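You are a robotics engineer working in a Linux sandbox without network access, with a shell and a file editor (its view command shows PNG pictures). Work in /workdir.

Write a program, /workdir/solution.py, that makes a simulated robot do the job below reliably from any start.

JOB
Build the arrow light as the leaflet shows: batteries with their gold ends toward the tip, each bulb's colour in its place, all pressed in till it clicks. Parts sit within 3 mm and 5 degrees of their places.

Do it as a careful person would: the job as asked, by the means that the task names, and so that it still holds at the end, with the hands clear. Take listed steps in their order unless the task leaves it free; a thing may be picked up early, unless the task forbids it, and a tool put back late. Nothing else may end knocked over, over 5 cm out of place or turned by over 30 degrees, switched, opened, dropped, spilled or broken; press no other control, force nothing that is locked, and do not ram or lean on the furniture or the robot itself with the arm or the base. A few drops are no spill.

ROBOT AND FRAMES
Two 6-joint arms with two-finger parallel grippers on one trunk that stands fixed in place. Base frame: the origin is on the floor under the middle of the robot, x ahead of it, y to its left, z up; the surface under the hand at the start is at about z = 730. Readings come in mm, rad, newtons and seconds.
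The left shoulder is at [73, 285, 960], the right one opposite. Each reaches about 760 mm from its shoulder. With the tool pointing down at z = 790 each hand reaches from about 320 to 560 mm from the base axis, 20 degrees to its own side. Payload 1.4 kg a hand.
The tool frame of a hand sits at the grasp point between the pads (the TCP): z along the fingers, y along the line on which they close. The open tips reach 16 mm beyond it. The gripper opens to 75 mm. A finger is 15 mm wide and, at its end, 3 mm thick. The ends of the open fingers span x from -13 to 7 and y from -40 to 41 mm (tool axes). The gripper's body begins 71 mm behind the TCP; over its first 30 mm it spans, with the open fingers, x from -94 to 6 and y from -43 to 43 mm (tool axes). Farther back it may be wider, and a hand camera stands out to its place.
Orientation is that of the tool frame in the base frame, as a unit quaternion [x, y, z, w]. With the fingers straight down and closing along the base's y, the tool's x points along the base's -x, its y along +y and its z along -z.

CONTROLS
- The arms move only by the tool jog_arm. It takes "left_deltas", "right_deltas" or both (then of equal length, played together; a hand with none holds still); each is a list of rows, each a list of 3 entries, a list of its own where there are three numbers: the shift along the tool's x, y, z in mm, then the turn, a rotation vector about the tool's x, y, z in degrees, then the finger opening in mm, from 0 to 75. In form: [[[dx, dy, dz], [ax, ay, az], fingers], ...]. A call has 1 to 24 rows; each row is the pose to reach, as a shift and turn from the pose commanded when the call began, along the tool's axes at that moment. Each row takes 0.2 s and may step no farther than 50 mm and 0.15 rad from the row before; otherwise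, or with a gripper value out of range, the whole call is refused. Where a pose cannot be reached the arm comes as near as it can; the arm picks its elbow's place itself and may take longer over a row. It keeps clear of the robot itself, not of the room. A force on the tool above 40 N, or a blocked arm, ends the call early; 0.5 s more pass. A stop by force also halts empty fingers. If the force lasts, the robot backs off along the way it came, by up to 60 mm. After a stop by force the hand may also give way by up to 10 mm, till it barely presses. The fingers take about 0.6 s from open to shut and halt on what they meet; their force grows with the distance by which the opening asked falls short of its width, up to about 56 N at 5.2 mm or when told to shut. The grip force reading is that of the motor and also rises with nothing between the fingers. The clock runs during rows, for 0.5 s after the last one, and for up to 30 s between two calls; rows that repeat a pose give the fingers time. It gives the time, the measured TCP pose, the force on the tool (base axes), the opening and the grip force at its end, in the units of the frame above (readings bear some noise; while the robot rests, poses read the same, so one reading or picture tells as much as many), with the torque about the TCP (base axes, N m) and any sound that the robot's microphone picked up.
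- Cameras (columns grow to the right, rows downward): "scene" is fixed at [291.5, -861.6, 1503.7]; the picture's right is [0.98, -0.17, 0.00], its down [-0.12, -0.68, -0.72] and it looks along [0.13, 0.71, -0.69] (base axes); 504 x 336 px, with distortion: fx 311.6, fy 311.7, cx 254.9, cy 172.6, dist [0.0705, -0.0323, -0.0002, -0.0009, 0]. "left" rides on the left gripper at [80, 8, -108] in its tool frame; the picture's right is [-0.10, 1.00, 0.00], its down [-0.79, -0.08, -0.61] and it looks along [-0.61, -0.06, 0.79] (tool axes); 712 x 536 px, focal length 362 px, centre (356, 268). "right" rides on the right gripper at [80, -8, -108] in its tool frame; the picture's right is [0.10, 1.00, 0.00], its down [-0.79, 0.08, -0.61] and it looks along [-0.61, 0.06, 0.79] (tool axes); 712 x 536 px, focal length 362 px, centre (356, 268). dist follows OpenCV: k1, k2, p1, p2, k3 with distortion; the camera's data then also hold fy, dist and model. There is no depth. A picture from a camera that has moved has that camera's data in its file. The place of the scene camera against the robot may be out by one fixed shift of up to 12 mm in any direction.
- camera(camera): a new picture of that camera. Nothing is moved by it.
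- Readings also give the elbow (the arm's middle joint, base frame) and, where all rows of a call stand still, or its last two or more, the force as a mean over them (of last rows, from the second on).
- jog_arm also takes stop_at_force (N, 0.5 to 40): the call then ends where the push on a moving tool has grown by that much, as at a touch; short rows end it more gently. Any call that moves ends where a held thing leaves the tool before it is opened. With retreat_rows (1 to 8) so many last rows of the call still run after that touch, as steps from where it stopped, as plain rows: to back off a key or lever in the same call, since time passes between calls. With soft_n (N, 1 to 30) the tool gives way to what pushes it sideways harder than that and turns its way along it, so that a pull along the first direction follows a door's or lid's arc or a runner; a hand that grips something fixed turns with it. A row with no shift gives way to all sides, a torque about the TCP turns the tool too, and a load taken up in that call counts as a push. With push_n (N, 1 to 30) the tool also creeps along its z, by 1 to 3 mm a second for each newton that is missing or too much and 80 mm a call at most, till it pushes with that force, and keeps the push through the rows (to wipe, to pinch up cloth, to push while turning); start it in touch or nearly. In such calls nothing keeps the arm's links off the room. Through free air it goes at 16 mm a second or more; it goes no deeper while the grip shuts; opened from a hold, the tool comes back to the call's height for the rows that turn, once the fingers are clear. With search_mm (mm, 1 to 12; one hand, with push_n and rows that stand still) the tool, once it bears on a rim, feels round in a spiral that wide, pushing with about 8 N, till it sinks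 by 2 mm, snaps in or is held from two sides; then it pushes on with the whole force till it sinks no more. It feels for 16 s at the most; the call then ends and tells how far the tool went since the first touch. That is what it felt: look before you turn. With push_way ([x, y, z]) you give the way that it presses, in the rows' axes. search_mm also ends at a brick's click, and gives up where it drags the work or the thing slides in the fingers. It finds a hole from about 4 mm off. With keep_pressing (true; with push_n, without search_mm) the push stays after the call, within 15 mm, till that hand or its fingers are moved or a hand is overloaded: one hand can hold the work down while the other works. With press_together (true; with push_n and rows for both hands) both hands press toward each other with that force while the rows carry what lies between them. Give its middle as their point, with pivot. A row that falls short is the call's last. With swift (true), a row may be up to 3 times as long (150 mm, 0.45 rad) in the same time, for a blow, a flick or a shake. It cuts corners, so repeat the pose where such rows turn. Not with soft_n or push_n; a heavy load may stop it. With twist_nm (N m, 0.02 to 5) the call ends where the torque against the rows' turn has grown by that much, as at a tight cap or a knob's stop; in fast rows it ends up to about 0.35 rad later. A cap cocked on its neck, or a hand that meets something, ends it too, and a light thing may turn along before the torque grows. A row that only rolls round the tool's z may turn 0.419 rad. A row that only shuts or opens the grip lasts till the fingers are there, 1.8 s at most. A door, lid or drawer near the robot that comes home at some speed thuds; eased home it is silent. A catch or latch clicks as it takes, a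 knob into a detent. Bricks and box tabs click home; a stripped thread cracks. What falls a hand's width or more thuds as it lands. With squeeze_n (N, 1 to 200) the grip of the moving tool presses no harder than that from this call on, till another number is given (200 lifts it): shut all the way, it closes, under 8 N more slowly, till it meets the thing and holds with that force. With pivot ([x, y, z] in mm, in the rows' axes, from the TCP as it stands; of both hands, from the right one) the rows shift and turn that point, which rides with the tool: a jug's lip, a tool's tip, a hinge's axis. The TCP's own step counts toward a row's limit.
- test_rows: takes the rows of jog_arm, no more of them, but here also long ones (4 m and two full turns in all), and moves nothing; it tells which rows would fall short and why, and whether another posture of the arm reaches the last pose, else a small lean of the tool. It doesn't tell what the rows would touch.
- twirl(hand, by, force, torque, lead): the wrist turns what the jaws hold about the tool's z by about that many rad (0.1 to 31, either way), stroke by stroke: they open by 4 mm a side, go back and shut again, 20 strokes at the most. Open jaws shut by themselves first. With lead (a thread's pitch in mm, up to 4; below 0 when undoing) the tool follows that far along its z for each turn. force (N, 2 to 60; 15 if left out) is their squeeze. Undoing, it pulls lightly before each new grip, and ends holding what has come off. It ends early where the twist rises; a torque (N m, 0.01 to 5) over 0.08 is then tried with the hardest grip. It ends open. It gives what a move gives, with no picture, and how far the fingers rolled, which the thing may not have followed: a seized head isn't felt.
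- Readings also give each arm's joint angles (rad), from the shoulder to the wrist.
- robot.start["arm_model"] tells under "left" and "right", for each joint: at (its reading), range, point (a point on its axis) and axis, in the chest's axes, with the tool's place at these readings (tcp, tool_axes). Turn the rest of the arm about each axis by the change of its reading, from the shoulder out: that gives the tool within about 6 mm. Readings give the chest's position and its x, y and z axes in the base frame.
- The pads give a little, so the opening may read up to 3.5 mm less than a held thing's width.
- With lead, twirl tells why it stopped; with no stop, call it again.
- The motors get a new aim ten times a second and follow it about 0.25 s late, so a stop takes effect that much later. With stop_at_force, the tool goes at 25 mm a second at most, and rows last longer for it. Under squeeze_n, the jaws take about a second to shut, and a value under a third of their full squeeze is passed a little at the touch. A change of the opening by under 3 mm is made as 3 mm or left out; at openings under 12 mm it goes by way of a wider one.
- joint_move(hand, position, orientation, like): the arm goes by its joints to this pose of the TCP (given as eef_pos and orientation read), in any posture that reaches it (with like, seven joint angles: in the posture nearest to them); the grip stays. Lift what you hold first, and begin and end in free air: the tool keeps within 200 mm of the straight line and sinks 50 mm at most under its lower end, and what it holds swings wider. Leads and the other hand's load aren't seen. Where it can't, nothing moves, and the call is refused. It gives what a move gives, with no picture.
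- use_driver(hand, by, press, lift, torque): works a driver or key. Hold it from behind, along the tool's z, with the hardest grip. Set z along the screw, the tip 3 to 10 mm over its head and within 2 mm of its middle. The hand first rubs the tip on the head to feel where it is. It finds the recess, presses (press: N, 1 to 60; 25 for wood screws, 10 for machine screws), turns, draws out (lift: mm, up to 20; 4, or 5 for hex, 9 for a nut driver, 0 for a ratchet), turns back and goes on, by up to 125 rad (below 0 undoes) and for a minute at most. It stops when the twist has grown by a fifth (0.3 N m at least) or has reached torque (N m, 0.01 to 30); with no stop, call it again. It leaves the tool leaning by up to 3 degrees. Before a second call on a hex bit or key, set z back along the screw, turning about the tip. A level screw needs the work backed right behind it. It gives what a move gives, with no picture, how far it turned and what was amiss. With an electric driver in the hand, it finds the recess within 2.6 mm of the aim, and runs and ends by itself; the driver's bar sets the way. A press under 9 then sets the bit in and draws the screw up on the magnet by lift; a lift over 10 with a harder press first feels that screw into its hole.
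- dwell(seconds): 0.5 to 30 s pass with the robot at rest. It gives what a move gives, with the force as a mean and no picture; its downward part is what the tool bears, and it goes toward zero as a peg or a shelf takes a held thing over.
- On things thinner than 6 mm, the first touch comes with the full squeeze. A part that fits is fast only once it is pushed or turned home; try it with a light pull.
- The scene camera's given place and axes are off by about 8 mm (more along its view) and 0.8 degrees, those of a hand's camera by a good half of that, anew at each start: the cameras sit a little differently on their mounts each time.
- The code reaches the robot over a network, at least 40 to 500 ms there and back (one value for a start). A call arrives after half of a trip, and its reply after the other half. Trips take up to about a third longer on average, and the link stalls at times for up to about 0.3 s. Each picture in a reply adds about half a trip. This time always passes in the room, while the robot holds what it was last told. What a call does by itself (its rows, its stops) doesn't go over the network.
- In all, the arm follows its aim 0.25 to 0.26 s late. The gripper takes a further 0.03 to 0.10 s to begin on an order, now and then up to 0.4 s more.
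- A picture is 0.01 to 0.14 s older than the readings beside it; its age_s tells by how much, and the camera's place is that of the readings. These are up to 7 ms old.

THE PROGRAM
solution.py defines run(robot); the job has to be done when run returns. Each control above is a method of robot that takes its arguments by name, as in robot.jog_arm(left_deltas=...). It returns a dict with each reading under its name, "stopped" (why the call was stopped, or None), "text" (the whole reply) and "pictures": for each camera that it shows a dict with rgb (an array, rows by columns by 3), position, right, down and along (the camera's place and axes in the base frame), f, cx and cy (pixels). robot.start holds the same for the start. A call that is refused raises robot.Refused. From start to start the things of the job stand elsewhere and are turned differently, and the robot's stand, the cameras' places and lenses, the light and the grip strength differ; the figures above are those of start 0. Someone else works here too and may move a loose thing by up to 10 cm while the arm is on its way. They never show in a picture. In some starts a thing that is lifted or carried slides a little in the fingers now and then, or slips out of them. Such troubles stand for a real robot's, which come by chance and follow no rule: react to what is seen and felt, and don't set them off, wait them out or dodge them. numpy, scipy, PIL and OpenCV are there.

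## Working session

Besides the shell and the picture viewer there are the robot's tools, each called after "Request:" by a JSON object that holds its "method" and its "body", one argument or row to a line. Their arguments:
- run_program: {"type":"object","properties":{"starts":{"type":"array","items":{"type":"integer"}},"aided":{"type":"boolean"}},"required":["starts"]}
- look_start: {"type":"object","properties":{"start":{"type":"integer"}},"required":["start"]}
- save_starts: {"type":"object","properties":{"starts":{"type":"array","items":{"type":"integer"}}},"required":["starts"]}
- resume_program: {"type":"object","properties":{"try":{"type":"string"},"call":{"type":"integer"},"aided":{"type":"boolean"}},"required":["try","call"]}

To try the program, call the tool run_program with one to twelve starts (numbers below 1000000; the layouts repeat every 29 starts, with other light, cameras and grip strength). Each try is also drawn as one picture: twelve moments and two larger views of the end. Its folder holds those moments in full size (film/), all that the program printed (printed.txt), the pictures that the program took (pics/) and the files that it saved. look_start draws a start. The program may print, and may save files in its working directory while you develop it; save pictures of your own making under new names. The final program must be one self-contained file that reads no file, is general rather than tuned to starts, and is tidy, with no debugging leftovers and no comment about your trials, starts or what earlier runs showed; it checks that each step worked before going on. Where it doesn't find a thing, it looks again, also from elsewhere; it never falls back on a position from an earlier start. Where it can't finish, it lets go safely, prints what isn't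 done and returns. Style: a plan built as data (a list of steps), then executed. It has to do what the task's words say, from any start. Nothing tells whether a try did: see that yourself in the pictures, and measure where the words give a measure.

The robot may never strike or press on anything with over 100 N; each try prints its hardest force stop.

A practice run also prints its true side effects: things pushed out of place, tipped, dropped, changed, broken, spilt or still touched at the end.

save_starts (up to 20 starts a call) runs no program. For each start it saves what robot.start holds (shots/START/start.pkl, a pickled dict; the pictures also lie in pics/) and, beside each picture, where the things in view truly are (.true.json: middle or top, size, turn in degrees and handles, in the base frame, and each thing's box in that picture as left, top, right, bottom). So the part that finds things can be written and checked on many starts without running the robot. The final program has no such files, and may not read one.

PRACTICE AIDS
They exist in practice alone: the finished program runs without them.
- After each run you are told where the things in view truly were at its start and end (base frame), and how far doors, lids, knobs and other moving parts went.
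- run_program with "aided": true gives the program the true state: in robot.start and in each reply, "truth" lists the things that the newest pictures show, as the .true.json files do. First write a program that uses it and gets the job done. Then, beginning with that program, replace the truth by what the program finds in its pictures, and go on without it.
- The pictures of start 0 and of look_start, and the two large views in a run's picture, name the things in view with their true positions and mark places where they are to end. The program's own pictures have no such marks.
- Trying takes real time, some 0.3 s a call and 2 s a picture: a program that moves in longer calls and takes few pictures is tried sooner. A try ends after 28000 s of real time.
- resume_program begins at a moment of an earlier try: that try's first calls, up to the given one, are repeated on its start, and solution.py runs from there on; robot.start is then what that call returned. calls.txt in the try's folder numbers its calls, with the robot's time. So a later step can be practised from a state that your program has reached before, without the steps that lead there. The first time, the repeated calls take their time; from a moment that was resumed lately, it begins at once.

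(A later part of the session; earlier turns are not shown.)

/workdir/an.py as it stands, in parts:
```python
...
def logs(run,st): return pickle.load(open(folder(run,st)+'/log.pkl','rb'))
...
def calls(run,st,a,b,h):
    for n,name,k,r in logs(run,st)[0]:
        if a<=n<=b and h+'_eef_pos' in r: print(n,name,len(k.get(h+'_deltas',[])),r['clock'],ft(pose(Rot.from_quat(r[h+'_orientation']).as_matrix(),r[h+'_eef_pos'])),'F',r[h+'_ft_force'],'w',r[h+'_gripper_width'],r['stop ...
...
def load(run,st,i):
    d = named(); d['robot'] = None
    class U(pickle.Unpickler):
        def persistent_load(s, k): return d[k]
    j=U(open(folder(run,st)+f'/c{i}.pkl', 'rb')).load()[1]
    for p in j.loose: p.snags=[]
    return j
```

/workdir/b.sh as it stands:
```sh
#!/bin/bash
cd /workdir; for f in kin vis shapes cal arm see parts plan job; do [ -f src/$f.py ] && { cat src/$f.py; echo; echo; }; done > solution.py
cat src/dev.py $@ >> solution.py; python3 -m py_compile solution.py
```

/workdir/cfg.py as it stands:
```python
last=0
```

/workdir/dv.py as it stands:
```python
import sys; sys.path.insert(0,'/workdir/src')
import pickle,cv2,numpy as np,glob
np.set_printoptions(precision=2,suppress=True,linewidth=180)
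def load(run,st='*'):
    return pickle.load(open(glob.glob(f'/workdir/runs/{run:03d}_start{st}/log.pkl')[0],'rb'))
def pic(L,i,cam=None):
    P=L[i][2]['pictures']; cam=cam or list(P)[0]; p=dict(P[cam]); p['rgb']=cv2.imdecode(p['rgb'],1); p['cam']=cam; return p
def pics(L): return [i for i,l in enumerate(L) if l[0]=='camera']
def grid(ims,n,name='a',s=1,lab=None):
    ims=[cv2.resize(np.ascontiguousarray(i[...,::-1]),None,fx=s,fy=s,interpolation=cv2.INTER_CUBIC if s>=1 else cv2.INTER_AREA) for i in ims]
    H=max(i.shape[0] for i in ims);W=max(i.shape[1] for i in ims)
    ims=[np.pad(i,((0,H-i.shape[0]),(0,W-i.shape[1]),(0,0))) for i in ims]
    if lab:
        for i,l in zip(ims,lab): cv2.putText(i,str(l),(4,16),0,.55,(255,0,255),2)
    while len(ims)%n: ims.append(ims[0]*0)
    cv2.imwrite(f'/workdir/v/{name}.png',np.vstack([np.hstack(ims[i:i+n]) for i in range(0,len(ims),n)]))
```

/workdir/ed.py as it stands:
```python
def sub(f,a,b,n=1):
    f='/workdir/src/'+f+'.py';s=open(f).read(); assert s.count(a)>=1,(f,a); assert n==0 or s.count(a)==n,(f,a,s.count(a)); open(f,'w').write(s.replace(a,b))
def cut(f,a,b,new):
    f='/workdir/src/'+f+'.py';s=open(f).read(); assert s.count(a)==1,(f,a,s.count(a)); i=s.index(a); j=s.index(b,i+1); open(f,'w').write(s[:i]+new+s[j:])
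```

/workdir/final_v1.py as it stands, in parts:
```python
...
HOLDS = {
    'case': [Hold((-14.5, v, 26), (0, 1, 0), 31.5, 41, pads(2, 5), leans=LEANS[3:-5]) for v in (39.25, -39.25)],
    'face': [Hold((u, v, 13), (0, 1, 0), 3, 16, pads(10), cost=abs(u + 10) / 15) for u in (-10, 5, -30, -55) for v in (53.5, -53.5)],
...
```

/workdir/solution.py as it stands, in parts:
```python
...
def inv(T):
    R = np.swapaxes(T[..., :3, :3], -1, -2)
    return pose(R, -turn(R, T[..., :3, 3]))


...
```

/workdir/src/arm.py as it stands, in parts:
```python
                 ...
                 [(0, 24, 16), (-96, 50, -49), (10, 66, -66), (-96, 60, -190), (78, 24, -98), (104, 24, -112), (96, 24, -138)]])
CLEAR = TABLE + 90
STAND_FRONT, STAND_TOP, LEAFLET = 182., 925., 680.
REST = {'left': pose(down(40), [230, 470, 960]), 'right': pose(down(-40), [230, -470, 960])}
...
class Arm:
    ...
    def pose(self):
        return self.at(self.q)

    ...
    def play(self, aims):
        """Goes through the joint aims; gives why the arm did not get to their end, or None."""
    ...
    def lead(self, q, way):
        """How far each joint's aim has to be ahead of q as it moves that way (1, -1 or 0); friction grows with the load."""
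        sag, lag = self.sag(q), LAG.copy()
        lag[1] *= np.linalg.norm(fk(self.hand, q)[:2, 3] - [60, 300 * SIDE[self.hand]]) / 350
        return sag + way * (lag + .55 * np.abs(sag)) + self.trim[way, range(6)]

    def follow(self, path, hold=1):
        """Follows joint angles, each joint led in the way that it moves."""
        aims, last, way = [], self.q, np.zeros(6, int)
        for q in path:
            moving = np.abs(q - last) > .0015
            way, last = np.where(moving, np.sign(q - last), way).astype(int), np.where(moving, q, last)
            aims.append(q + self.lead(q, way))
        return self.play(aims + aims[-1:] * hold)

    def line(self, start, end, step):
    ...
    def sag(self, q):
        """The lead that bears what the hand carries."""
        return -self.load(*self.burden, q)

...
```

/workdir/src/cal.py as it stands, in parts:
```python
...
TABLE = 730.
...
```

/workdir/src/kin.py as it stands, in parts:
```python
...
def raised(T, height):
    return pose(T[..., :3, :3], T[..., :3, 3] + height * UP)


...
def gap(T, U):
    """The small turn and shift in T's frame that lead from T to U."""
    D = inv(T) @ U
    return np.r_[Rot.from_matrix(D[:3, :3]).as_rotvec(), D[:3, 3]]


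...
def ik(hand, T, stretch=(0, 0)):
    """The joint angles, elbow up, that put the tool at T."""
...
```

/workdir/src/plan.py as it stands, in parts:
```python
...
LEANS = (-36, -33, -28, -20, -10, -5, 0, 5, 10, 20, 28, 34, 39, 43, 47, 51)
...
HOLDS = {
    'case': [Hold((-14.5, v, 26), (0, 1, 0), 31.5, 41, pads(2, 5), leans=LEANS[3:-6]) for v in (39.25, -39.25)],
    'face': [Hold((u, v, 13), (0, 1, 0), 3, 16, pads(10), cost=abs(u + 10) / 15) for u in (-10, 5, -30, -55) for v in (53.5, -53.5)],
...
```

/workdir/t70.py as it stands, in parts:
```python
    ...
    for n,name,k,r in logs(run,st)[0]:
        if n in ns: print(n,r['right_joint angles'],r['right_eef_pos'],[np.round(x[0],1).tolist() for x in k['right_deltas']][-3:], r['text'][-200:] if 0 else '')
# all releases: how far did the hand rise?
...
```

```bash
cd /workdir && for s in 110 81; do grep -v "^        " runs/049_start$s/trace.txt | grep "STOP\|close_on\|move_case\|drop_it\|FAILED" | cut -c1-230; done; python3 - <<'PY'
exec(open('an.py').read())
np.set_printoptions(precision=3)
for st in (110,81):
    L=logs(49,st)[0]
    for i,(n,name,k,r) in enumerate(L):
        if r.get('stopped'):
            print(st,n,'before',L[i-1][3]['right_joint angles'],L[i-1][3]['right_elbow'],'after',r['right_joint angles'],r['right_elbow'],r.get('right_mean force'))
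            print('   ',r['text'][700:1300].replace('\n',' | '))
PY
```

```text
  43    92 move_case (462.1,94.0,-159.4) -> (370.0,20.0,-36.0)
  47   102 close_on right case [462.1  93.9 730. ] ax[-0.94, -0.35, -0.0] flat=False s0 err[0.1 0.9 0. ] dyaw-0.4 tool [486.1  61.  760. ] lean20 roll0 yaw21 cost 4.6 hold (-14.5, 39.25, 26) 31.5
  52   111 close_on width 31.3 G [17.9 39.2 22. ] z[-0.34, -0.0, -0.94] x[0.94, -0.0, -0.34]
  53   115    # STOP stopped in row 12 (right hand): the arm was blocked; the commanded pose is now the measured one
  53   115 FAILED stopped in row 12 (right hand): the arm was blocked; the commanded pose is now the measured one ['attempt:2457', 'place_case:2084', 'new:2579', 'move_case:2112', 'lift:1926', 'move:860']
  55   119    # STOP stopped in row 8 (right hand): the arm was blocked; the commanded pose is now the measured one
  55   119 drop_it 
  62   129 move_case (436.5,63.4,-160.1) -> (370.0,20.0,-36.0)
  65   137 close_on right case [436.1  63.4 730. ] ax[-0.94, -0.34, -0.0] flat=False s0 err[ 0.1 -0.6  0. ] dyaw-0.0 tool [459.8  30.2 760. ] lean20 roll0 yaw20 cost 3.9 hold (-14.5, 39.25, 26) 31.5
  70   145 close_on width 31.3 G [20.6 39.2 25.1] z[-0.34, 0.0, -0.94] x[0.94, 0.0, -0.34]
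  71   149    # STOP stopped in row 11 (right hand): the arm was blocked; the commanded pose is now the measured one
  71   149 FAILED stopped in row 11 (right hand): the arm was blocked; the commanded pose is now the measured one ['attempt:2457', 'place_case:2084', 'new:2579', 'move_case:2112', 'lift:1926', 'move:860']
  84   173 move_case (436.2,63.2,-160.0) -> (370.0,20.0,-36.0)
  87   179 close_on right case [435.9  63.1 730. ] ax[-0.94, -0.34, -0.0] flat=False s0 err[0.9 3.1 0. ] dyaw0.1 tool [460.4  30.3 760.6] lean10 roll0 yaw20 cost 4.3 hold (-14.5, 39.25, 26) 31.5
  94   190 close_on width 31.3 G [14.5 39.2 26.6] z[-0.16, 0.0, -0.99] x[0.99, 0.0, -0.16]
  43   105 move_case (463.6,93.2,-159.3) -> (370.0,20.0,-36.0)
  47   117 close_on right case [463.5  93.2 730. ] ax[-0.94, -0.35, -0.0] flat=False s0 err[1.5 0.2 0. ] dyaw-0.4 tool [487.6  60.3 760. ] lean20 roll0 yaw21 cost 6.5 hold (-14.5, 39.25, 26) 31.5
  53   129 close_on width 31.2 G [21.5 39.2 25.6] z[-0.35, -0.0, -0.94] x[0.94, 0.0, -0.35]
  54   133    # STOP stopped in row 11 (right hand): the arm was blocked; the commanded pose is now the measured one
  54   133 FAILED stopped in row 11 (right hand): the arm was blocked; the commanded pose is now the measured one ['attempt:2457', 'place_case:2084', 'new:2579', 'move_case:2112', 'lift:1926', 'move:860']
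  61   148    # STOP stopped in row 4 (right hand): the arm was blocked; the commanded pose is now the measured one
  61   148 drop_it 
  69   164 move_case (464.0,93.3,-159.3) -> (370.0,20.0,-36.0)
  73   176 close_on right case [462.4  86.7 730. ] ax[-0.94, -0.35, -0.0] flat=False s0 err[ 3.4 -0.3  0. ] dyaw0.5 tool [486.4  53.7 760. ] lean20 roll0 yaw20 cost 6.4 hold (-14.5, 39.25, 26) 31.5
  79   188 close_on width 31.2 G [20.7 39.2 23.5] z[-0.34, -0.0, -0.94] x[0.94, 0.0, -0.34]
  80   192    # STOP stopped in row 12 (right hand): the arm was blocked; the commanded pose is now the measured one
  80   192 FAILED stopped in row 12 (right hand): the arm was blocked; the commanded pose is now the measured one ['attempt:2457', 'place_case:2084', 'new:2579', 'move_case:2112', 'lift:1926', 'move:860']
  82   196    # STOP stopped in row 7 (right hand): the arm was blocked; the commanded pose is now the measured one
  82   196 drop_it 
  90   212 move_case (438.8,61.9,-159.7) -> (370.0,20.0,-36.0)
  94   224 close_on right case [439.3  61.  730. ] ax[-0.94, -0.34, -0.0] flat=False s0 err[ 2.3 -0.   0. ] dyaw0.1 tool [464.2  28.3 757.6] lean10 roll0 yaw20 cost 4.8 hold (-14.5, 39.25, 26) 31.5
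  98   232 close_on width 31.2 G [17.1 39.3 26.6] z[-0.18, 0.0, -0.98] x[0.98, 0.0, -0.18]
110 53 before [0.737, 1.161, 0.0, 0.899, 0.677, 1.695, 0.377] [254.1, -124.0, 1064.9] after [0.737, 1.15, 0.0, 0.834, 0.843, 1.707, 0.375] [252.8, -124.1, 1068.1] [0.12, -0.25, -12.52]
    68.1] | right joints allow a turn about the tool's z of: [1.571, -2.443] | chest position: [0.2, -0.1, 960.2] | chest axes: [[1.0, 0.0, -0.0002], [0.0, 1.0, 0.0], [0.0002, 0.0, 1.0]] | stops so far: 1 | stopped in row 12 (right hand): the arm was blocked; the commanded pose is now the measured one
110 55 before [0.738, 1.15, 0.0, 0.84, 0.841, 1.709, 0.377] [252.8, -124.1, 1068.1] after [0.738, 1.143, 0.0, 0.827, 0.915, 1.717, 0.377] [253.1, -124.9, 1070.0] [-0.18, 0.0, -12.61]
    .0] | right joints allow a turn about the tool's z of: [1.571, -2.443] | chest position: [0.1, -0.1, 960.2] | chest axes: [[1.0, 0.0, -0.0001], [0.0, 1.0, 0.0], [0.0001, 0.0, 1.0]] | stops so far: 2 | stopped in row 8 (right hand): the arm was blocked; the commanded pose is now the measured one
110 71 before [0.733, 0.965, 0.0, 1.274, 0.494, 1.696, 0.374] [236.2, -141.1, 1110.0] after [0.73, 0.932, 0.0, 1.215, 0.663, 1.705, 0.374] [232.9, -145.0, 1117.1] [-0.13, -0.18, -12.53]
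    7.1] | right joints allow a turn about the tool's z of: [1.571, -2.443] | chest position: [0.1, -0.1, 960.2] | chest axes: [[1.0, 0.0, -0.0002], [0.0, 1.0, 0.0], [0.0002, 0.0, 1.0]] | stops so far: 3 | stopped in row 11 (right hand): the arm was blocked; the commanded pose is now the measured one
81 54 before [0.737, 1.155, 0.0, 0.895, 0.674, 1.695, 0.38] [254.0, -124.1, 1067.1] after [0.735, 1.145, 0.0, 0.836, 0.833, 1.707, 0.38] [253.2, -125.0, 1069.0] [0.24, -0.13, -12.31]
    9.0] | right joints allow a turn about the tool's z of: [1.571, -2.443] | chest position: [0.1, -0.1, 960.1] | chest axes: [[1.0, 0.0, -0.0002], [0.0, 1.0, 0.0], [0.0002, 0.0, 1.0]] | stops so far: 1 | stopped in row 11 (right hand): the arm was blocked; the commanded pose is now the measured one
81 61 before [0.735, 1.166, 0.0, 0.846, 0.757, 1.695, 0.386] [254.8, -124.1, 1063.9] after [0.735, 1.162, 0.0, 0.869, 0.724, 1.702, 0.372] [255.1, -124.0, 1065.1] [3.53, 3.67, -10.17]
    1] | right joints allow a turn about the tool's z of: [1.571, -2.443] | chest position: [-0.0, -0.1, 960.1] | chest axes: [[1.0, 0.0, -0.0001], [0.0, 1.0, 0.0], [0.0001, 0.0, 1.0]] | stops so far: 2 | stopped in row 4 (right hand): the arm was blocked; the commanded pose is now the measured one
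81 80 before [0.73, 1.126, 0.0, 0.962, 0.639, 1.698, 0.374] [252.8, -128.1, 1072.9] after [0.73, 1.112, 0.0, 0.909, 0.789, 1.71, 0.374] [251.1, -129.0, 1077.1] [0.06, 0.14, -12.32]
     | right joints allow a turn about the tool's z of: [1.571, -2.443] | chest position: [0.1, -0.1, 960.1] | chest axes: [[1.0, 0.0, -0.0002], [0.0, 1.0, 0.0], [0.0002, 0.0, 1.0]] | stops so far: 3 | stopped in row 12 (right hand): the arm was blocked; the commanded pose is now the measured one
81 82 before [0.73, 1.114, 0.0, 0.913, 0.789, 1.71, 0.374] [251.1, -129.0, 1077.1] after [0.731, 1.114, 0.0, 0.892, 0.86, 1.719, 0.372] [251.0, -129.0, 1076.0] [0.07, 0.21, -12.46]
    right joints allow a turn about the tool's z of: [1.571, -2.443] | chest position: [-0.0, -0.1, 960.1] | chest axes: [[1.0, 0.0, -0.0001], [0.0, 1.0, 0.0], [0.0001, 0.0, 1.0]] | stops so far: 4 | stopped in row 7 (right hand): the arm was blocked; the commanded pose is now the measured one
```

View /workdir/runs/048_start110/film/06_112s.png

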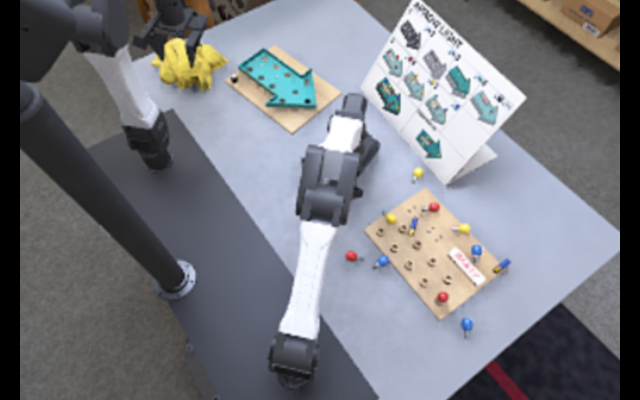

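```bash
cd /workdir && python3 - <<'PY'
exec(open('an.py').read())
import re
np.set_printoptions(precision=2)
rows=[]
for run in (39,42,46,48,49):
  for d in sorted(glob.glob(f'/workdir/runs/{run:03d}_start*')):
    log,_=pickle.load(open(d+'/log.pkl','rb'))
    L={n:(name,k,r) for n,name,k,r in log}
    tr=open(d+'/trace.txt').read().split('\n')
    for i,line in enumerate(tr):
        m=re.match(r'\s*(\d+)\s+\d+ close_on (left|right) case .*lean(-?\d+)',line)
        if not m: continue
        hand=m[2]
        nxt=next((l for l in tr[i+1:] if 'close_on width' in l or 'FAILED' in l),'')
        if 'close_on width' not in nxt: continue
        n=int(nxt.split()[0])+1
        name,k,r=L[n]
        D=np.array([a+b for a,b,c in k[hand+'_deltas']])
        if np.linalg.norm(D[-1,:3])<90: continue
        r0=L[n-1][2]
        T0=pose(Rot.from_quat(r0[hand+'_orientation']).as_matrix(),r0[hand+'_eef_pos'])
        T1=pose(Rot.from_quat(r[hand+'_orientation']).as_matrix(),r[hand+'_eef_pos'])
        A=T0@pose(Rot.from_rotvec(D[-1,3:],degrees=True).as_matrix(),D[-1,:3])
        rows.append((r.get(hand+'_mean force',[0,0,0])[2],r[hand+'_ft_force'][2],len(D),(A-T1)[:3,3].round(),ik(hand,A),int(m[3]),d[-11:],hand[0],'BLOCKED' if 'blocked' in str(r['stopped']) else ''))
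for r in sorted(rows,key=lambda r:r[0]): print(*r)
PY
```

```text
-13.04 -12.5 12 [ 30. -15.  87.] [ 0.59  0.84  1.02  1.02  1.53 -0.96] 5 042_start84 l 
-12.75 -12.4 11 [ 29. -17.  81.] [0.63 0.83 1.08 0.74 1.68 0.27] 20 042_start90 l 
-12.66 -10.0 12 [ 39.  46. 139.] [0.76 0.81 1.06 0.52 1.76 0.4 ] 28 042_start81 r BLOCKED
-12.62 -12.4 12 [29. 12. 88.] [ 0.61  0.86  1.    0.98  1.54 -0.89] 5 039_start68 r 
-12.61 -6.9 12 [ 35.  39. 113.] [0.75 0.81 1.14 0.46 1.72 0.39] 28 48_start110 r BLOCKED
-12.61 -12.5 11 [ 21. -26.  60.] [0.64 0.5  1.68 0.77 1.51 1.05] 0 48_start110 l 
-12.6 -12.6 11 [ 29. -15.  64.] [ 0.62  0.58  1.55  0.82  1.59 -0.94] 0 046_start99 l 
-12.56 -11.9 11 [31. 16. 81.] [ 0.68  0.92  0.9   1.01  1.47 -0.89] 10 042_start88 r 
-12.55 -12.8 11 [ 23. -17.  82.] [0.74 0.99 0.78 0.93 1.8  0.45] 20 042_start80 l 
-12.55 -12.4 11 [12. 15. 70.] [0.48 0.7  1.32 0.91 1.52 0.35] 0 042_start87 r 
-12.53 -8.4 11 [27. 30. 79.] [0.73 0.83 1.12 0.66 1.67 0.37] 20 49_start110 r BLOCKED
-12.52 -8.2 12 [ 31.  38. 130.] [0.74 0.94 0.81 0.77 1.67 0.38] 20 49_start110 r BLOCKED
-12.44 -12.5 12 [26. 20. 85.] [0.51 0.86 0.99 0.98 1.59 0.46] 10 039_start77 r 
-12.42 -12.9 12 [ 33. -24. 105.] [0.54 0.91 0.86 0.91 1.71 0.51] 20 039_start69 l 
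-12.39 -12.8 12 [ 33. -14.  96.] [ 0.51  0.95  0.78  1.1   1.41 -0.99] 10 039_start72 l 
-12.39 -11.9 12 [ 24. -22.  86.] [0.51 0.91 0.9  1.   1.62 0.62] 10 039_start79 l 
-12.38 -12.6 12 [21. 20. 90.] [0.51 0.93 0.85 1.1  1.57 0.53] 5 039_start73 r 
-12.36 -12.0 11 [23. 17. 79.] [0.44 0.78 1.16 0.98 1.53 0.52] 5 046_start96 r 
-12.33 -12.5 12 [ 16. -13.  88.] [0.32 0.89 0.96 1.11 1.51 1.9 ] 0 039_start70 l 
-12.33 -12.7 11 [23. 24. 79.] [0.57 0.78 1.15 0.91 1.64 0.73] 10 046_start92 r 
-12.32 -12.1 12 [22. 12. 90.] [0.61 0.85 0.98 0.94 1.88 0.92] 20 042_start82 r 
-12.32 -12.7 11 [20. 18. 69.] [0.4  0.72 1.29 0.97 1.53 0.63] 0 046_start93 r 
-12.32 -9.5 12 [ 25.  35. 122.] [0.73 0.95 0.79 0.82 1.67 0.38] 20 049_start81 r BLOCKED
-12.31 -12.1 12 [ 27. -15.  87.] [0.29 0.87 0.97 1.01 1.56 0.64] 5 48_start110 l 
-12.31 -9.7 11 [25. 31. 92.] [0.73 1.03 0.73 0.84 1.67 0.39] 20 049_start81 r BLOCKED
-12.3 -12.4 12 [17. 22. 98.] [0.71 0.91 0.85 0.96 1.6  0.37] 10 042_start81 r 
-12.29 -12.4 11 [ 20. -22.  82.] [0.6  0.86 0.99 1.07 1.59 0.49] 5 039_start74 l 
-12.28 -11.8 12 [ 30.  16. 102.] [ 0.55  0.96  0.74  1.05  1.43 -0.97] 10 039_start68 r 
-12.28 -13.0 11 [ 19. -15.  62.] [0.47 0.67 1.4  1.01 1.55 0.6 ] 0 042_start85 l 
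-12.22 -12.7 12 [ 24. -19.  85.] [0.5  0.8  1.1  0.91 1.57 0.37] 10 039_start76 l 
-12.22 -12.5 11 [ 30. -16.  67.] [ 0.62  0.8   1.14  1.01  1.52 -0.9 ] 5 042_start89 l 
-12.21 -12.5 11 [14. -8. 67.] [0.61 0.74 1.26 1.02 1.55 0.55] 0 039_start75 l 
-12.15 -12.4 12 [ 29.  17. 102.] [ 0.55  0.96  0.74  1.07  1.43 -0.99] 10 046_start97 r 
-12.13 -12.9 11 [ 8. 12. 72.] [0.5  0.9  0.98 1.26 1.5  0.2 ] -5 039_start71 r 
-12.13 -11.4 12 [24. 13. 88.] [0.4  1.03 0.67 1.26 1.53 0.52] 5 042_start91 r 
-12.13 -12.5 12 [14. 23. 98.] [0.71 0.96 0.75 1.01 1.61 0.38] 10 049_start81 r 
-12.1 -12.3 12 [18. 20. 90.] [0.7  0.96 0.78 0.99 1.59 0.37] 10 49_start110 r 
-12.09 -12.4 12 [ 34. -13.  94.] [ 0.52  0.95  0.78  1.1   1.42 -0.99] 10 46_start101 l 
-12.09 -13.1 12 [21. 19. 88.] [0.51 0.93 0.85 1.1  1.57 0.52] 5 46_start102 r 
-12.07 -11.9 11 [31. -6. 64.] [ 0.34  0.67  1.4   0.95  1.59 -1.26] 0 046_start94 l 
-12.05 -12.0 12 [ 34. -22.  99.] [0.54 0.9  0.9  0.86 1.7  0.48] 20 046_start98 l 
-12.04 -12.1 11 [20. 18. 67.] [0.42 0.63 1.45 0.89 1.47 0.73] 0 046_start95 r 
-12.0 -11.4 12 [22. 24. 90.] [0.58 0.86 0.95 1.01 1.62 0.58] 10 039_start78 r 
-11.91 -12.7 12 [ 30. -16.  86.] [ 0.6   0.94  0.82  1.22  1.49 -1.01] 5 042_start86 l 
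-11.91 -10.8 11 [21. 19. 74.] [0.56 0.84 1.03 1.1  1.6  0.61] 5 46_start103 r 
-11.89 -12.6 11 [14. 13. 71.] [0.5  0.81 1.14 1.11 1.51 0.19] 0 46_start100 r 
-11.77 -12.9 11 [15.  5. 71.] [0.48 0.79 1.15 1.07 1.6  0.64] 5 042_start83 r 
```

```bash
cd /workdir && python3 - <<'PY'
import pickle
log,_=pickle.load(open('runs/049_start110/log.pkl','rb'))
k=[k for n,name,k,r in log if n==53][0]
open('solution.py','w').write(f'''
import numpy as np
from scipy.spatial.transform import Rotation as Rot
ROWS={k['right_deltas']!r}
def T(row):
    M=np.eye(4);M[:3,:3]=Rot.from_rotvec(row[1],degrees=True).as_matrix();M[:3,3]=row[0];return M
def show(tag,r): print(tag,r['right_eef_pos'],r['right_joint angles'],r['right_ft_force'],r['right_wrist_torque'],r['stopped'],[l for l in r['text'].split(chr(10)) if ':' not in l[:45]])
def run(robot):
    print(robot.test_rows(right_deltas=ROWS)['text'][:400])
    last=np.eye(4)
    for i in (1,2,3,5,7,9):
        D=np.linalg.inv(last)@T(ROWS[i]); n=2 if i==1 else 1
        rv=Rot.from_matrix(D[:3,:3]).as_rotvec(degrees=True)
        rows=[[(D[:3,3]*(j+1)/n).tolist(),(rv*(j+1)/n).tolist(),0.] for j in range(n)]
        r=robot.jog_arm(right_deltas=rows); show(i,r); last=T(ROWS[i])
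        if r['stopped']: return
    for n in (1,2,4):
        r=robot.jog_arm(right_deltas=[[[0,0,0],[0,0,0],0.]]*n); show('hold',r)
        if r['stopped']: return
''')
PY
sed -n 50,54p runs/049_start110/calls.txt
```

```text
50 108.3 s jog_arm
51 109.7 s jog_arm
52 111.4 s jog_arm
53 115.0 s jog_arm
54 115.8 s joint_move
```

Request:
{"method": "resume_program", "body": {
  "try": "049_start110",
  "call": 52,
  "aided": true
}}

```text
start 110: the program ran to its end; ended at 114 s after 3 calls; force stops 0; side effects: arrow back is still touched; picture: runs/050_start110/film.png
truly, at the start (base frame, mm): arrow light case middle [462.0, 93.0, 754.0], turned -159.0 degrees; teal arrow face middle [501.0, 430.0, 760.0], turned -79.0 degrees; white party plaque middle [540.0, -330.0, 746.0], turned -90.0 degrees; black switch knob middle [390.0, 538.0, 749.0], turned -79.0 degrees; blue and gold battery middle [506.0, -174.0, 746.0], turned -145.0 degrees; blue and gold battery middle [612.0, -379.0, 746.0], turned -179.0 degrees; red push-in bulb middle [430.0, -355.0, 762.0], turned -90.0 degrees; yellow push-in bulb middle [472.0, -117.0, 750.0], turned 43.0 degrees; blue push-in bulb middle [377.0, -200.0, 741.0], turned 131.0 degrees; red push-in bulb middle [333.0, -151.0, 741.0], turned 39.0 degrees; yellow push-in bulb middle [600.0, -249.0, 750.0], turned 95.0 degrees; blue push-in bulb middle [438.0, -438.0, 741.0], turned -44.0 degrees; red push-in bulb middle [580.0, -159.0, 750.0], turned 102.0 degrees; yellow push-in bulb middle [622.0, -58.0, 741.0], turned 21.0 degrees; blue push-in bulb middle [584.0, -321.0, 750.0], turned -180.0 degrees; arrow face board middle [501.0, 432.0, 740.0], turned -79.0 degrees
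truly, at the end (base frame, mm): arrow light case middle [461.0, 93.0, 754.0], turned -159.0 degrees; teal arrow face middle [501.0, 430.0, 760.0], turned -79.0 degrees; white party plaque middle [540.0, -330.0, 746.0], turned -90.0 degrees; black switch knob middle [390.0, 538.0, 749.0], turned -79.0 degrees; blue and gold battery middle [506.0, -174.0, 746.0], turned -145.0 degrees; blue and gold battery middle [612.0, -379.0, 746.0], turned -179.0 degrees; red push-in bulb middle [430.0, -355.0, 762.0], turned -90.0 degrees; yellow push-in bulb middle [472.0, -117.0, 750.0], turned 43.0 degrees; blue push-in bulb middle [377.0, -200.0, 741.0], turned 131.0 degrees; red push-in bulb middle [333.0, -151.0, 741.0], turned 39.0 degrees; yellow push-in bulb middle [600.0, -249.0, 750.0], turned 95.0 degrees; blue push-in bulb middle [438.0, -438.0, 741.0], turned -44.0 degrees; red push-in bulb middle [580.0, -159.0, 750.0], turned 102.0 degrees; yellow push-in bulb middle [622.0, -58.0, 741.0], turned 21.0 degrees; blue push-in bulb middle [584.0, -321.0, 750.0], turned -180.0 degrees; yellow birthday t-shirt middle [300.0, 669.0, 758.0], its own corners (two of the hem, then the upper outer ends) [[237.0, 687.0, 732.0], [266.0, 600.0, 732.0], [296.0, 573.0, 731.0], [256.0, 751.0, 731.0]], the middle of its top edge [400.0, 648.0, 732.0], 20% lying open
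every row is in reach
1 [481.9, 75.7, 770.4] [0.735, 1.15, 0.0, 0.901, 0.679, 1.693, 0.375] [-1.9, -1.5, -9.2] [0.04, -0.49, 0.1] None ["right joints allow a turn about the tool's z of: [1.571, -2.443]"]
2 [480.3, 76.3, 768.0] [0.738, 1.159, 0.0, 0.894, 0.684, 1.695, 0.377] [1.9, 0.3, -4.3] [0.28, -0.06, -0.04] stopped in row 1 (right hand): the arm was blocked; the commanded pose is now the measured one ["right joints allow a turn about the tool's z of: [1.571, -2.443]"]
```

```bash
cd /workdir && ./b.sh && python3 - <<'PY'
exec(open('an.py').read())
import re
np.set_printoptions(precision=3,suppress=True)
def rd(r,h): return pose(Rot.from_quat(r[h+'_orientation']).as_matrix(),r[h+'_eef_pos'])
rows=[]
for run in (39,42,46,48,49):
  for d in sorted(glob.glob(f'/workdir/runs/{run:03d}_start*')):
    log,_=pickle.load(open(d+'/log.pkl','rb'))
    tr=open(d+'/trace.txt').read().split('\n')
    lifts={}
    for i,line in enumerate(tr):
        m=re.match(r'\s*(\d+)\s+\d+ close_on (left|right) case .*lean(-?\d+)',line)
        if not m: continue
        nxt=next((l for l in tr[i+1:] if 'close_on width' in l or 'FAILED' in l),'')
        if 'close_on width' in nxt: lifts[int(nxt.split()[0])+1]=m
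    cmd={};prev=None
    for n,name,k,r in log:
        if name=='joint_move': cmd[k['hand']]=pose(Rot.from_quat(k['orientation']).as_matrix(),k['position'])
        if name=='jog_arm':
            h='left' if 'left_deltas' in k else 'right'
            a,b,c=k[h+'_deltas'][-1]
            if h in cmd: cmd[h]=cmd[h]@pose(Rot.from_rotvec(b,degrees=True).as_matrix(),a)
            if n in lifts and np.linalg.norm(a)>90:
                B='blocked' in str(r['stopped'])
                T=raised(rd(prev,h),39) if B else rd(r,h)
                g=gap(T,cmd[h])
                rows.append((round(np.linalg.norm(g[3:])),round(np.degrees(np.linalg.norm(g[:3])),1),(cmd[h]-T)[:3,3].round(),ik(h,cmd[h])-ik(h,T),int(lifts[n][3]),d[-11:],h[0],'BLOCKED'*B))
            if r['stopped']: cmd[h]=rd(r,h)
        if name!='camera': prev=r
for r in sorted(rows,key=lambda r:r[0])[-34:]: print(*r)
PY
```

```text
70 8.6 [21. 17. 65.] [ 0.001 -0.114 -0.058  0.026 -0.033  0.003] 5 046_start96 r 
72 9.0 [ 19. -20.  66.] [ 0.001 -0.113 -0.059  0.018 -0.033  0.003] 5 039_start74 l 
75 7.1 [ 14. -12.  73.] [ 0.001 -0.115 -0.052  0.049 -0.037 -0.001] 0 039_start70 l 
75 9.4 [ 22. -19.  69.] [ 0.001 -0.116 -0.054  0.009 -0.032  0.005] 10 039_start76 l 
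75 9.6 [23. 20. 68.] [ 0.002 -0.113 -0.058  0.006 -0.029  0.005] 10 039_start77 r 
75 8.0 [20.  9. 72.] [ 0.    -0.115 -0.053  0.027  0.024 -0.009] 20 042_start82 r 
75 10.2 [ 28. -13.  69.] [ 0.    -0.118 -0.057  0.     0.03  -0.003] 5 042_start86 l 
75 9.0 [20. 15. 71.] [ 0.002 -0.119 -0.059  0.023 -0.029 -0.002] 5 042_start91 r 
76 8.9 [19. 18. 72.] [ 0.    -0.117 -0.061  0.026 -0.035  0.002] 5 46_start102 r 
76 10.0 [24. 21. 69.] [-0.    -0.116 -0.058  0.001 -0.028  0.005] 10 046_start92 r 
76 9.1 [ 24. -12.  71.] [-0.002 -0.119 -0.057  0.021 -0.036 -0.   ] 5 48_start110 l 
77 9.6 [22. 19. 71.] [-0.001 -0.112 -0.067  0.014 -0.029  0.004] 10 039_start78 r 
78 9.0 [19. 18. 73.] [ 0.001 -0.116 -0.067  0.03  -0.033  0.003] 5 039_start73 r 
78 9.9 [ 28. -13.  71.] [-0.001 -0.118 -0.058  0.005  0.029 -0.002] 5 042_start84 l 
80 9.7 [27. 12. 75.] [ 0.    -0.116 -0.066  0.018  0.037 -0.002] 5 039_start68 r 
80 10.1 [ 24. -19.  74.] [-0.001 -0.116 -0.061  0.004 -0.028  0.004] 10 039_start79 l 
82 9.7 [15. 20. 78.] [ 0.    -0.13  -0.038  0.001 -0.032  0.005] 10 049_start81 r 
83 9.9 [16. 21. 79.] [-0.    -0.133 -0.04   0.004 -0.031  0.006] 10 042_start81 r 
83 11.2 [ 30. -14.  76.] [ 0.002 -0.126 -0.047 -0.021  0.018 -0.005] 10 46_start101 l 
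83 9.5 [15. 22. 79.] [ 0.003 -0.121 -0.061  0.019 -0.029  0.007] 10 49_start110 r 
85 11.1 [ 31. -13.  78.] [-0.    -0.125 -0.057 -0.01   0.019 -0.006] 10 039_start72 l 
85 10.8 [27. 18. 78.] [ 0.001 -0.124 -0.059 -0.004  0.02  -0.003] 10 042_start88 r 
86 9.4 [18. 21. 81.] [-0.001 -0.118 -0.068  0.024 -0.024  0.009] 20 49_start110 r BLOCKED
87 11.0 [27. 13. 81.] [ 0.001 -0.13  -0.047 -0.013  0.021 -0.006] 10 039_start68 r 
87 9.9 [ 25. -15.  82.] [-0.002 -0.116 -0.072  0.015  0.028 -0.008] 20 042_start80 l 
87 10.9 [ 30. -15.  80.] [-0.    -0.12  -0.062 -0.006  0.029 -0.009] 20 042_start90 l 
89 10.9 [29. 13. 83.] [ 0.    -0.123 -0.065 -0.     0.021 -0.003] 10 046_start97 r 
92 12.3 [ 31. -23.  83.] [ 0.002 -0.121 -0.066 -0.026 -0.014  0.008] 20 046_start98 l 
92 9.8 [17. 20. 88.] [-0.001 -0.119 -0.073  0.023 -0.023  0.009] 20 049_start81 r BLOCKED
94 12.3 [ 33. -23.  85.] [ 0.001 -0.117 -0.084 -0.013 -0.013  0.008] 20 039_start69 l 
94 10.0 [16. 20. 91.] [-0.001 -0.124 -0.071  0.024 -0.023  0.009] 20 49_start110 r BLOCKED
94 10.0 [16. 20. 90.] [-0.001 -0.119 -0.076  0.024 -0.023  0.01 ] 20 049_start81 r BLOCKED
99 10.9 [21. 23. 94.] [-0.001 -0.125 -0.074  0.012 -0.015  0.013] 28 48_start110 r BLOCKED
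101 11.0 [21. 23. 96.] [-0.001 -0.129 -0.072  0.011 -0.015  0.013] 28 042_start81 r BLOCKED
```

```bash
cd /workdir && python3 - <<'PY'
exec(open('ed.py').read())
sub('plan',"leans=LEANS[3:-6])","leans=LEANS[3:-5])")
sub('arm','''        """Follows joint angles, each joint led in the way that it moves."""
''','''        """Follows joint angles, each joint led in the way that it moves.

        Under a heavy load the last aim only bears it, since an aim that stays far ahead counts as a blocked arm."""
''')
sub('arm','''        return self.play(aims + aims[-1:] * hold)
''','''        rest = [q + self.lead(q, np.where(way * self.sag(q) > 0, 0, way))] if self.burden[0] > HEAVY else []
        return self.play(aims + aims[-1:] * hold + rest)
''')
sub('arm',"CLEAR = TABLE + 90\n","CLEAR, HEAVY = TABLE + 90, 5.\n")
PY
./b.sh; cat cfg.py
```

```text
last=0
```

Request:
{"method": "run_program", "body": {
  "starts": [110,81,98,97],
  "aided": true
}}

```text
start 110: the program ran to its end; ended at 149 s after 70 calls; force stops 0; side effects: none; picture: runs/051_start110/film.png
truly, at the start (base frame, mm): arrow light case middle [462.0, 93.0, 754.0], turned -159.0 degrees; teal arrow face middle [501.0, 430.0, 760.0], turned -79.0 degrees; white party plaque middle [540.0, -330.0, 746.0], turned -90.0 degrees; black switch knob middle [390.0, 538.0, 749.0], turned -79.0 degrees; blue and gold battery middle [506.0, -174.0, 746.0], turned -145.0 degrees; blue and gold battery middle [612.0, -379.0, 746.0], turned -179.0 degrees; red push-in bulb middle [430.0, -355.0, 762.0], turned -90.0 degrees; yellow push-in bulb middle [472.0, -117.0, 750.0], turned 43.0 degrees; blue push-in bulb middle [377.0, -200.0, 741.0], turned 131.0 degrees; red push-in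 bulb middle [333.0, -151.0, 741.0], turned 39.0 degrees; yellow push-in bulb middle [600.0, -249.0, 750.0], turned 95.0 degrees; blue push-in bulb middle [438.0, -438.0, 741.0], turned -44.0 degrees; red push-in bulb middle [580.0, -159.0, 750.0], turned 102.0 degrees; yellow push-in bulb middle [622.0, -58.0, 741.0], turned 21.0 degrees; blue push-in bulb middle [584.0, -321.0, 750.0], turned -180.0 degrees; arrow face board middle [501.0, 432.0, 740.0], turned -79.0 degrees
truly, at the end (base frame, mm): arrow light case middle [374.0, 19.0, 754.0], turned -36.0 degrees; teal arrow face middle [501.0, 430.0, 760.0], turned -79.0 degrees; white party plaque middle [540.0, -330.0, 746.0], turned -90.0 degrees; black switch knob middle [390.0, 538.0, 749.0], turned -79.0 degrees; blue and gold battery middle [506.0, -174.0, 746.0], turned -145.0 degrees; blue and gold battery middle [612.0, -379.0, 746.0], turned -179.0 degrees; red push-in bulb middle [430.0, -355.0, 762.0], turned -90.0 degrees; yellow push-in bulb middle [472.0, -117.0, 750.0], turned 43.0 degrees; blue push-in bulb middle [377.0, -200.0, 741.0], turned 131.0 degrees; red push-in bulb middle [333.0, -151.0, 741.0], turned 39.0 degrees; yellow push-in bulb middle [600.0, -249.0, 750.0], turned 95.0 degrees; blue push-in bulb middle [438.0, -438.0, 741.0], turned -44.0 degrees; red push-in bulb middle [580.0, -159.0, 750.0], turned 102.0 degrees; yellow push-in bulb middle [622.0, -58.0, 741.0], turned 21.0 degrees; blue push-in bulb middle [584.0, -321.0, 750.0], turned -180.0 degrees; yellow birthday t-shirt middle [300.0, 669.0, 758.0], its own corners (two of the hem, then the upper outer ends) [[237.0, 687.0, 732.0], [266.0, 600.0, 732.0], [296.0, 573.0, 731.0], [256.0, 751.0, 731.0]], the middle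 of its top edge [400.0, 648.0, 732.0], 20% lying open
review None
clicked 0 clock 149.4 cpu 21

start 81: the program ran to its end; ended at 170 s after 69 calls; force stops 0; side effects: none; picture: runs/051_start81/film.png
truly, at the start (base frame, mm): arrow light case middle [462.0, 93.0, 754.0], turned -159.0 degrees; teal arrow face middle [501.0, 430.0, 760.0], turned -79.0 degrees; white party plaque middle [540.0, -330.0, 746.0], turned -90.0 degrees; black switch knob middle [390.0, 538.0, 749.0], turned -79.0 degrees; blue and gold battery middle [506.0, -174.0, 746.0], turned -145.0 degrees; blue and gold battery middle [612.0, -379.0, 746.0], turned -179.0 degrees; red push-in bulb middle [430.0, -355.0, 762.0], turned -90.0 degrees; yellow push-in bulb middle [472.0, -117.0, 750.0], turned 43.0 degrees; blue push-in bulb middle [377.0, -200.0, 741.0], turned 131.0 degrees; red push-in bulb middle [333.0, -151.0, 741.0], turned 39.0 degrees; yellow push-in bulb middle [600.0, -249.0, 750.0], turned 95.0 degrees; blue push-in bulb middle [438.0, -438.0, 741.0], turned -44.0 degrees; red push-in bulb middle [580.0, -159.0, 750.0], turned 102.0 degrees; yellow push-in bulb middle [622.0, -58.0, 741.0], turned 21.0 degrees; blue push-in bulb middle [584.0, -321.0, 750.0], turned -180.0 degrees; bulb board middle [510.0, -245.0, 741.0], turned -90.0 degrees
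truly, at the end (base frame, mm): arrow light case middle [376.0, 20.0, 754.0], turned -36.0 degrees; teal arrow face middle [501.0, 430.0, 760.0], turned -79.0 degrees; white party plaque middle [540.0, -330.0, 746.0], turned -90.0 degrees; blue and gold battery middle [506.0, -174.0, 746.0], turned -145.0 degrees; blue and gold battery middle [612.0, -379.0, 746.0], turned -179.0 degrees; red push-in bulb middle [430.0, -355.0, 762.0], turned -90.0 degrees; yellow push-in bulb middle [472.0, -117.0, 750.0], turned 43.0 degrees; blue push-in bulb middle [377.0, -200.0, 741.0], turned 131.0 degrees; red push-in bulb middle [333.0, -151.0, 741.0], turned 39.0 degrees; yellow push-in bulb middle [600.0, -249.0, 750.0], turned 95.0 degrees; blue push-in bulb middle [438.0, -438.0, 741.0], turned -44.0 degrees; red push-in bulb middle [580.0, -159.0, 750.0], turned 102.0 degrees; yellow push-in bulb middle [622.0, -58.0, 741.0], turned 21.0 degrees; blue push-in bulb middle [584.0, -321.0, 750.0], turned -180.0 degrees; yellow birthday t-shirt middle [300.0, 669.0, 758.0], its own corners (two of the hem, then the upper outer ends) [[237.0, 687.0, 732.0], [266.0, 600.0, 732.0], [296.0, 573.0, 731.0], [256.0, 751.0, 731.0]], the middle of its top edge [400.0, 648.0, 732.0], 20% lying open; arrow face board middle [501.0, 432.0, 740.0], turned -79.0 degrees
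review None
clicked 0 clock 170.1 cpu 21

start 98: the program ran to its end; ended at 157 s after 71 calls; force stops 0; side effects: none; picture: runs/051_start98/film.png
truly, at the start (base frame, mm): arrow light case middle [501.0, -8.0, 754.0], turned 179.0 degrees; teal arrow face middle [572.0, 293.0, 760.0], turned -86.0 degrees; white party plaque middle [610.0, -499.0, 743.0], turned -177.0 degrees; black switch knob middle [475.0, 413.0, 749.0], turned -86.0 degrees; blue and gold battery middle [570.0, -410.0, 746.0], turned 81.0 degrees; blue and gold battery middle [660.0, -448.0, 746.0], turned -22.0 degrees; red push-in bulb middle [499.0, -569.0, 741.0], turned 110.0 degrees; yellow push-in bulb middle [632.0, -159.0, 741.0], turned -9.0 degrees; blue push-in bulb middle [532.0, -428.0, 762.0], turned -90.0 degrees; red push-in bulb middle [495.0, -117.0, 741.0], turned -63.0 degrees; yellow push-in bulb middle [641.0, -357.0, 750.0], turned -110.0 degrees; blue push-in bulb middle [441.0, -353.0, 743.0], turned -58.0 degrees; red push-in bulb middle [506.0, -190.0, 744.0], turned 159.0 degrees; yellow push-in bulb middle [417.0, -406.0, 741.0], turned 94.0 degrees; blue push-in bulb middle [586.0, -279.0, 750.0], turned 114.0 degrees; arrow face board middle [572.0, 295.0, 740.0], turned -86.0 degrees
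truly, at the end (base frame, mm): arrow light case middle [388.0, -39.0, 754.0], turned 96.0 degrees; teal arrow face middle [572.0, 293.0, 760.0], turned -86.0 degrees; white party plaque middle [610.0, -499.0, 743.0], turned -177.0 degrees; black switch knob middle [475.0, 413.0, 749.0], turned -86.0 degrees; blue and gold battery middle [570.0, -410.0, 746.0], turned 81.0 degrees; blue and gold battery middle [660.0, -448.0, 746.0], turned -22.0 degrees; red push-in bulb middle [499.0, -569.0, 741.0], turned 110.0 degrees; yellow push-in bulb middle [632.0, -159.0, 741.0], turned -7.0 degrees; blue push-in bulb middle [532.0, -428.0, 762.0], turned -90.0 degrees; red push-in bulb middle [495.0, -117.0, 741.0], turned -63.0 degrees; yellow push-in bulb middle [641.0, -357.0, 750.0], turned -110.0 degrees; blue push-in bulb middle [441.0, -353.0, 743.0], turned -58.0 degrees; red push-in bulb middle [506.0, -190.0, 744.0], turned 159.0 degrees; yellow push-in bulb middle [417.0, -406.0, 741.0], turned 94.0 degrees; blue push-in bulb middle [586.0, -279.0, 750.0], turned 114.0 degrees; yellow birthday t-shirt middle [350.0, 569.0, 758.0], its own corners (two of the hem, then the upper outer ends) [[287.0, 587.0, 732.0], [316.0, 500.0, 732.0], [346.0, 473.0, 731.0], [306.0, 651.0, 731.0]], the middle of its top edge [450.0, 548.0, 732.0], 20% lying open
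review None
clicked 0 clock 157.0 cpu 25

start 97: the program ran to its end; ended at 167 s after 77 calls; force stops 0; side effects: none; picture: runs/051_start97/film.png
truly, at the start (base frame, mm): arrow light case middle [556.0, -63.0, 754.0], turned -91.0 degrees; teal arrow face middle [533.0, 246.0, 760.0], turned -90.0 degrees; white party plaque middle [652.0, -395.0, 746.0], turned -109.0 degrees; blue and gold battery middle [563.0, -404.0, 746.0], turned -179.0 degrees; blue and gold battery middle [433.0, -493.0, 737.0], turned 72.0 degrees; red push-in bulb middle [565.0, -472.0, 750.0], turned -127.0 degrees; yellow push-in bulb middle [553.0, -526.0, 750.0], turned 176.0 degrees; blue push-in bulb middle [639.0, -501.0, 750.0], turned -110.0 degrees; red push-in bulb middle [532.0, -368.0, 762.0], turned -90.0 degrees; yellow push-in bulb middle [419.0, -248.0, 741.0], turned 179.0 degrees; blue push-in bulb middle [480.0, -340.0, 762.0], turned -90.0 degrees; red push-in bulb middle [515.0, -272.0, 750.0], turned 19.0 degrees; yellow push-in bulb middle [633.0, -577.0, 741.0], turned -62.0 degrees; blue push-in bulb middle [648.0, -250.0, 750.0], turned -10.0 degrees; arrow face board middle [533.0, 249.0, 740.0], turned -90.0 degrees; bulb board middle [560.0, -395.0, 741.0], turned -90.0 degrees
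truly, at the end (base frame, mm): arrow light case middle [368.0, 22.0, 754.0], turned -49.0 degrees; teal arrow face middle [533.0, 246.0, 760.0], turned -90.0 degrees; white party plaque middle [652.0, -395.0, 746.0], turned -109.0 degrees; blue and gold battery middle [563.0, -404.0, 746.0], turned -179.0 degrees; blue and gold battery middle [433.0, -493.0, 737.0], turned 72.0 degrees; red push-in bulb middle [565.0, -472.0, 750.0], turned -127.0 degrees; yellow push-in bulb middle [553.0, -526.0, 750.0], turned 176.0 degrees; blue push-in bulb middle [639.0, -501.0, 750.0], turned -110.0 degrees; red push-in bulb middle [532.0, -368.0, 762.0], turned -90.0 degrees; yellow push-in bulb middle [419.0, -248.0, 741.0], turned 179.0 degrees; blue push-in bulb middle [480.0, -340.0, 762.0], turned -90.0 degrees; red push-in bulb middle [515.0, -272.0, 750.0], turned 19.0 degrees; yellow push-in bulb middle [633.0, -577.0, 741.0], turned -62.0 degrees; blue push-in bulb middle [648.0, -250.0, 750.0], turned -10.0 degrees; yellow birthday t-shirt middle [350.0, 519.0, 758.0], its own corners (two of the hem, then the upper outer ends) [[287.0, 537.0, 732.0], [316.0, 450.0, 732.0], [346.0, 423.0, 731.0], [306.0, 601.0, 731.0]], the middle of its top edge [450.0, 498.0, 732.0], 20% lying open; bulb board middle [560.0, -395.0, 741.0], turned -90.0 degrees
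review None
clicked 0 clock 166.8 cpu 31
```

```bash
cd /workdir && python3 - <<'PY'
exec(open('an.py').read())
calls(51,110,51,63,'right')
PY
grep -h "STOP\|thud\|heard" runs/051_*/trace.txt | cut -c1-150; echo "last=99" > cfg.py
```

```text
51 jog_arm 4 109.7 [480.8  74.  771.1] lean32 roll2 yaw18 F [3.3, 5.7, 0.3] w 31.3  
52 jog_arm 13 113.0 [469.6  64.6 801. ] lean29 roll1 yaw19 F [-0.8, -1.0, -11.5] w 31.3  
53 jog_arm 11 115.9 [454.3  48.8 841.8] lean28 roll-0 yaw19 F [2.8, 1.8, -10.5] w 31.3  
54 jog_arm 24 121.3 [399.4  70.9 842.1] lean29 roll-3 yaw128 F [-3.7, -2.5, -11.6] w 31.3  
55 jog_arm 5 123.1 [378.1  66.1 839.4] lean27 roll-3 yaw145 F [-1.7, -1.4, -10.0] w 31.3  
56 jog_arm 9 125.6 [379.7  70.5 774.4] lean27 roll-4 yaw145 F [0.6, -0.1, -9.8] w 31.3  
57 joint_move 0 126.5 [379.9  70.8 773.9] lean27 roll-4 yaw145 F [0.5, 1.1, -10.3] w 31.3  
58 jog_arm 4 127.9 [381.   72.9 767.3] lean27 roll-5 yaw145 F [1.3, 0.3, -7.0] w 31.3  
59 jog_arm 4 129.4 [380.4  71.4 771.4] lean27 roll-5 yaw146 F [0.1, 0.8, -9.9] w 31.3  
60 jog_arm 7 131.4 [381.   72.1 763.6] lean27 roll-5 yaw145 F [2.5, 0.6, -0.2] w 31.3  
61 jog_arm 4 133.1 [379.   74.2 764.4] lean28 roll-5 yaw146 F [-0.8, -0.6, 0.1] w 39.4  
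62 jog_arm 8 135.4 [379.2  71.3 800.1] lean28 roll-4 yaw145 F [-0.2, -0.2, -0.8] w 39.4  
63 jog_arm 10 138.1 [330.3  54.3 931.5] lean-13 roll-5 yaw135 F [2.1, 3.6, 0.0] w 39.4  
```

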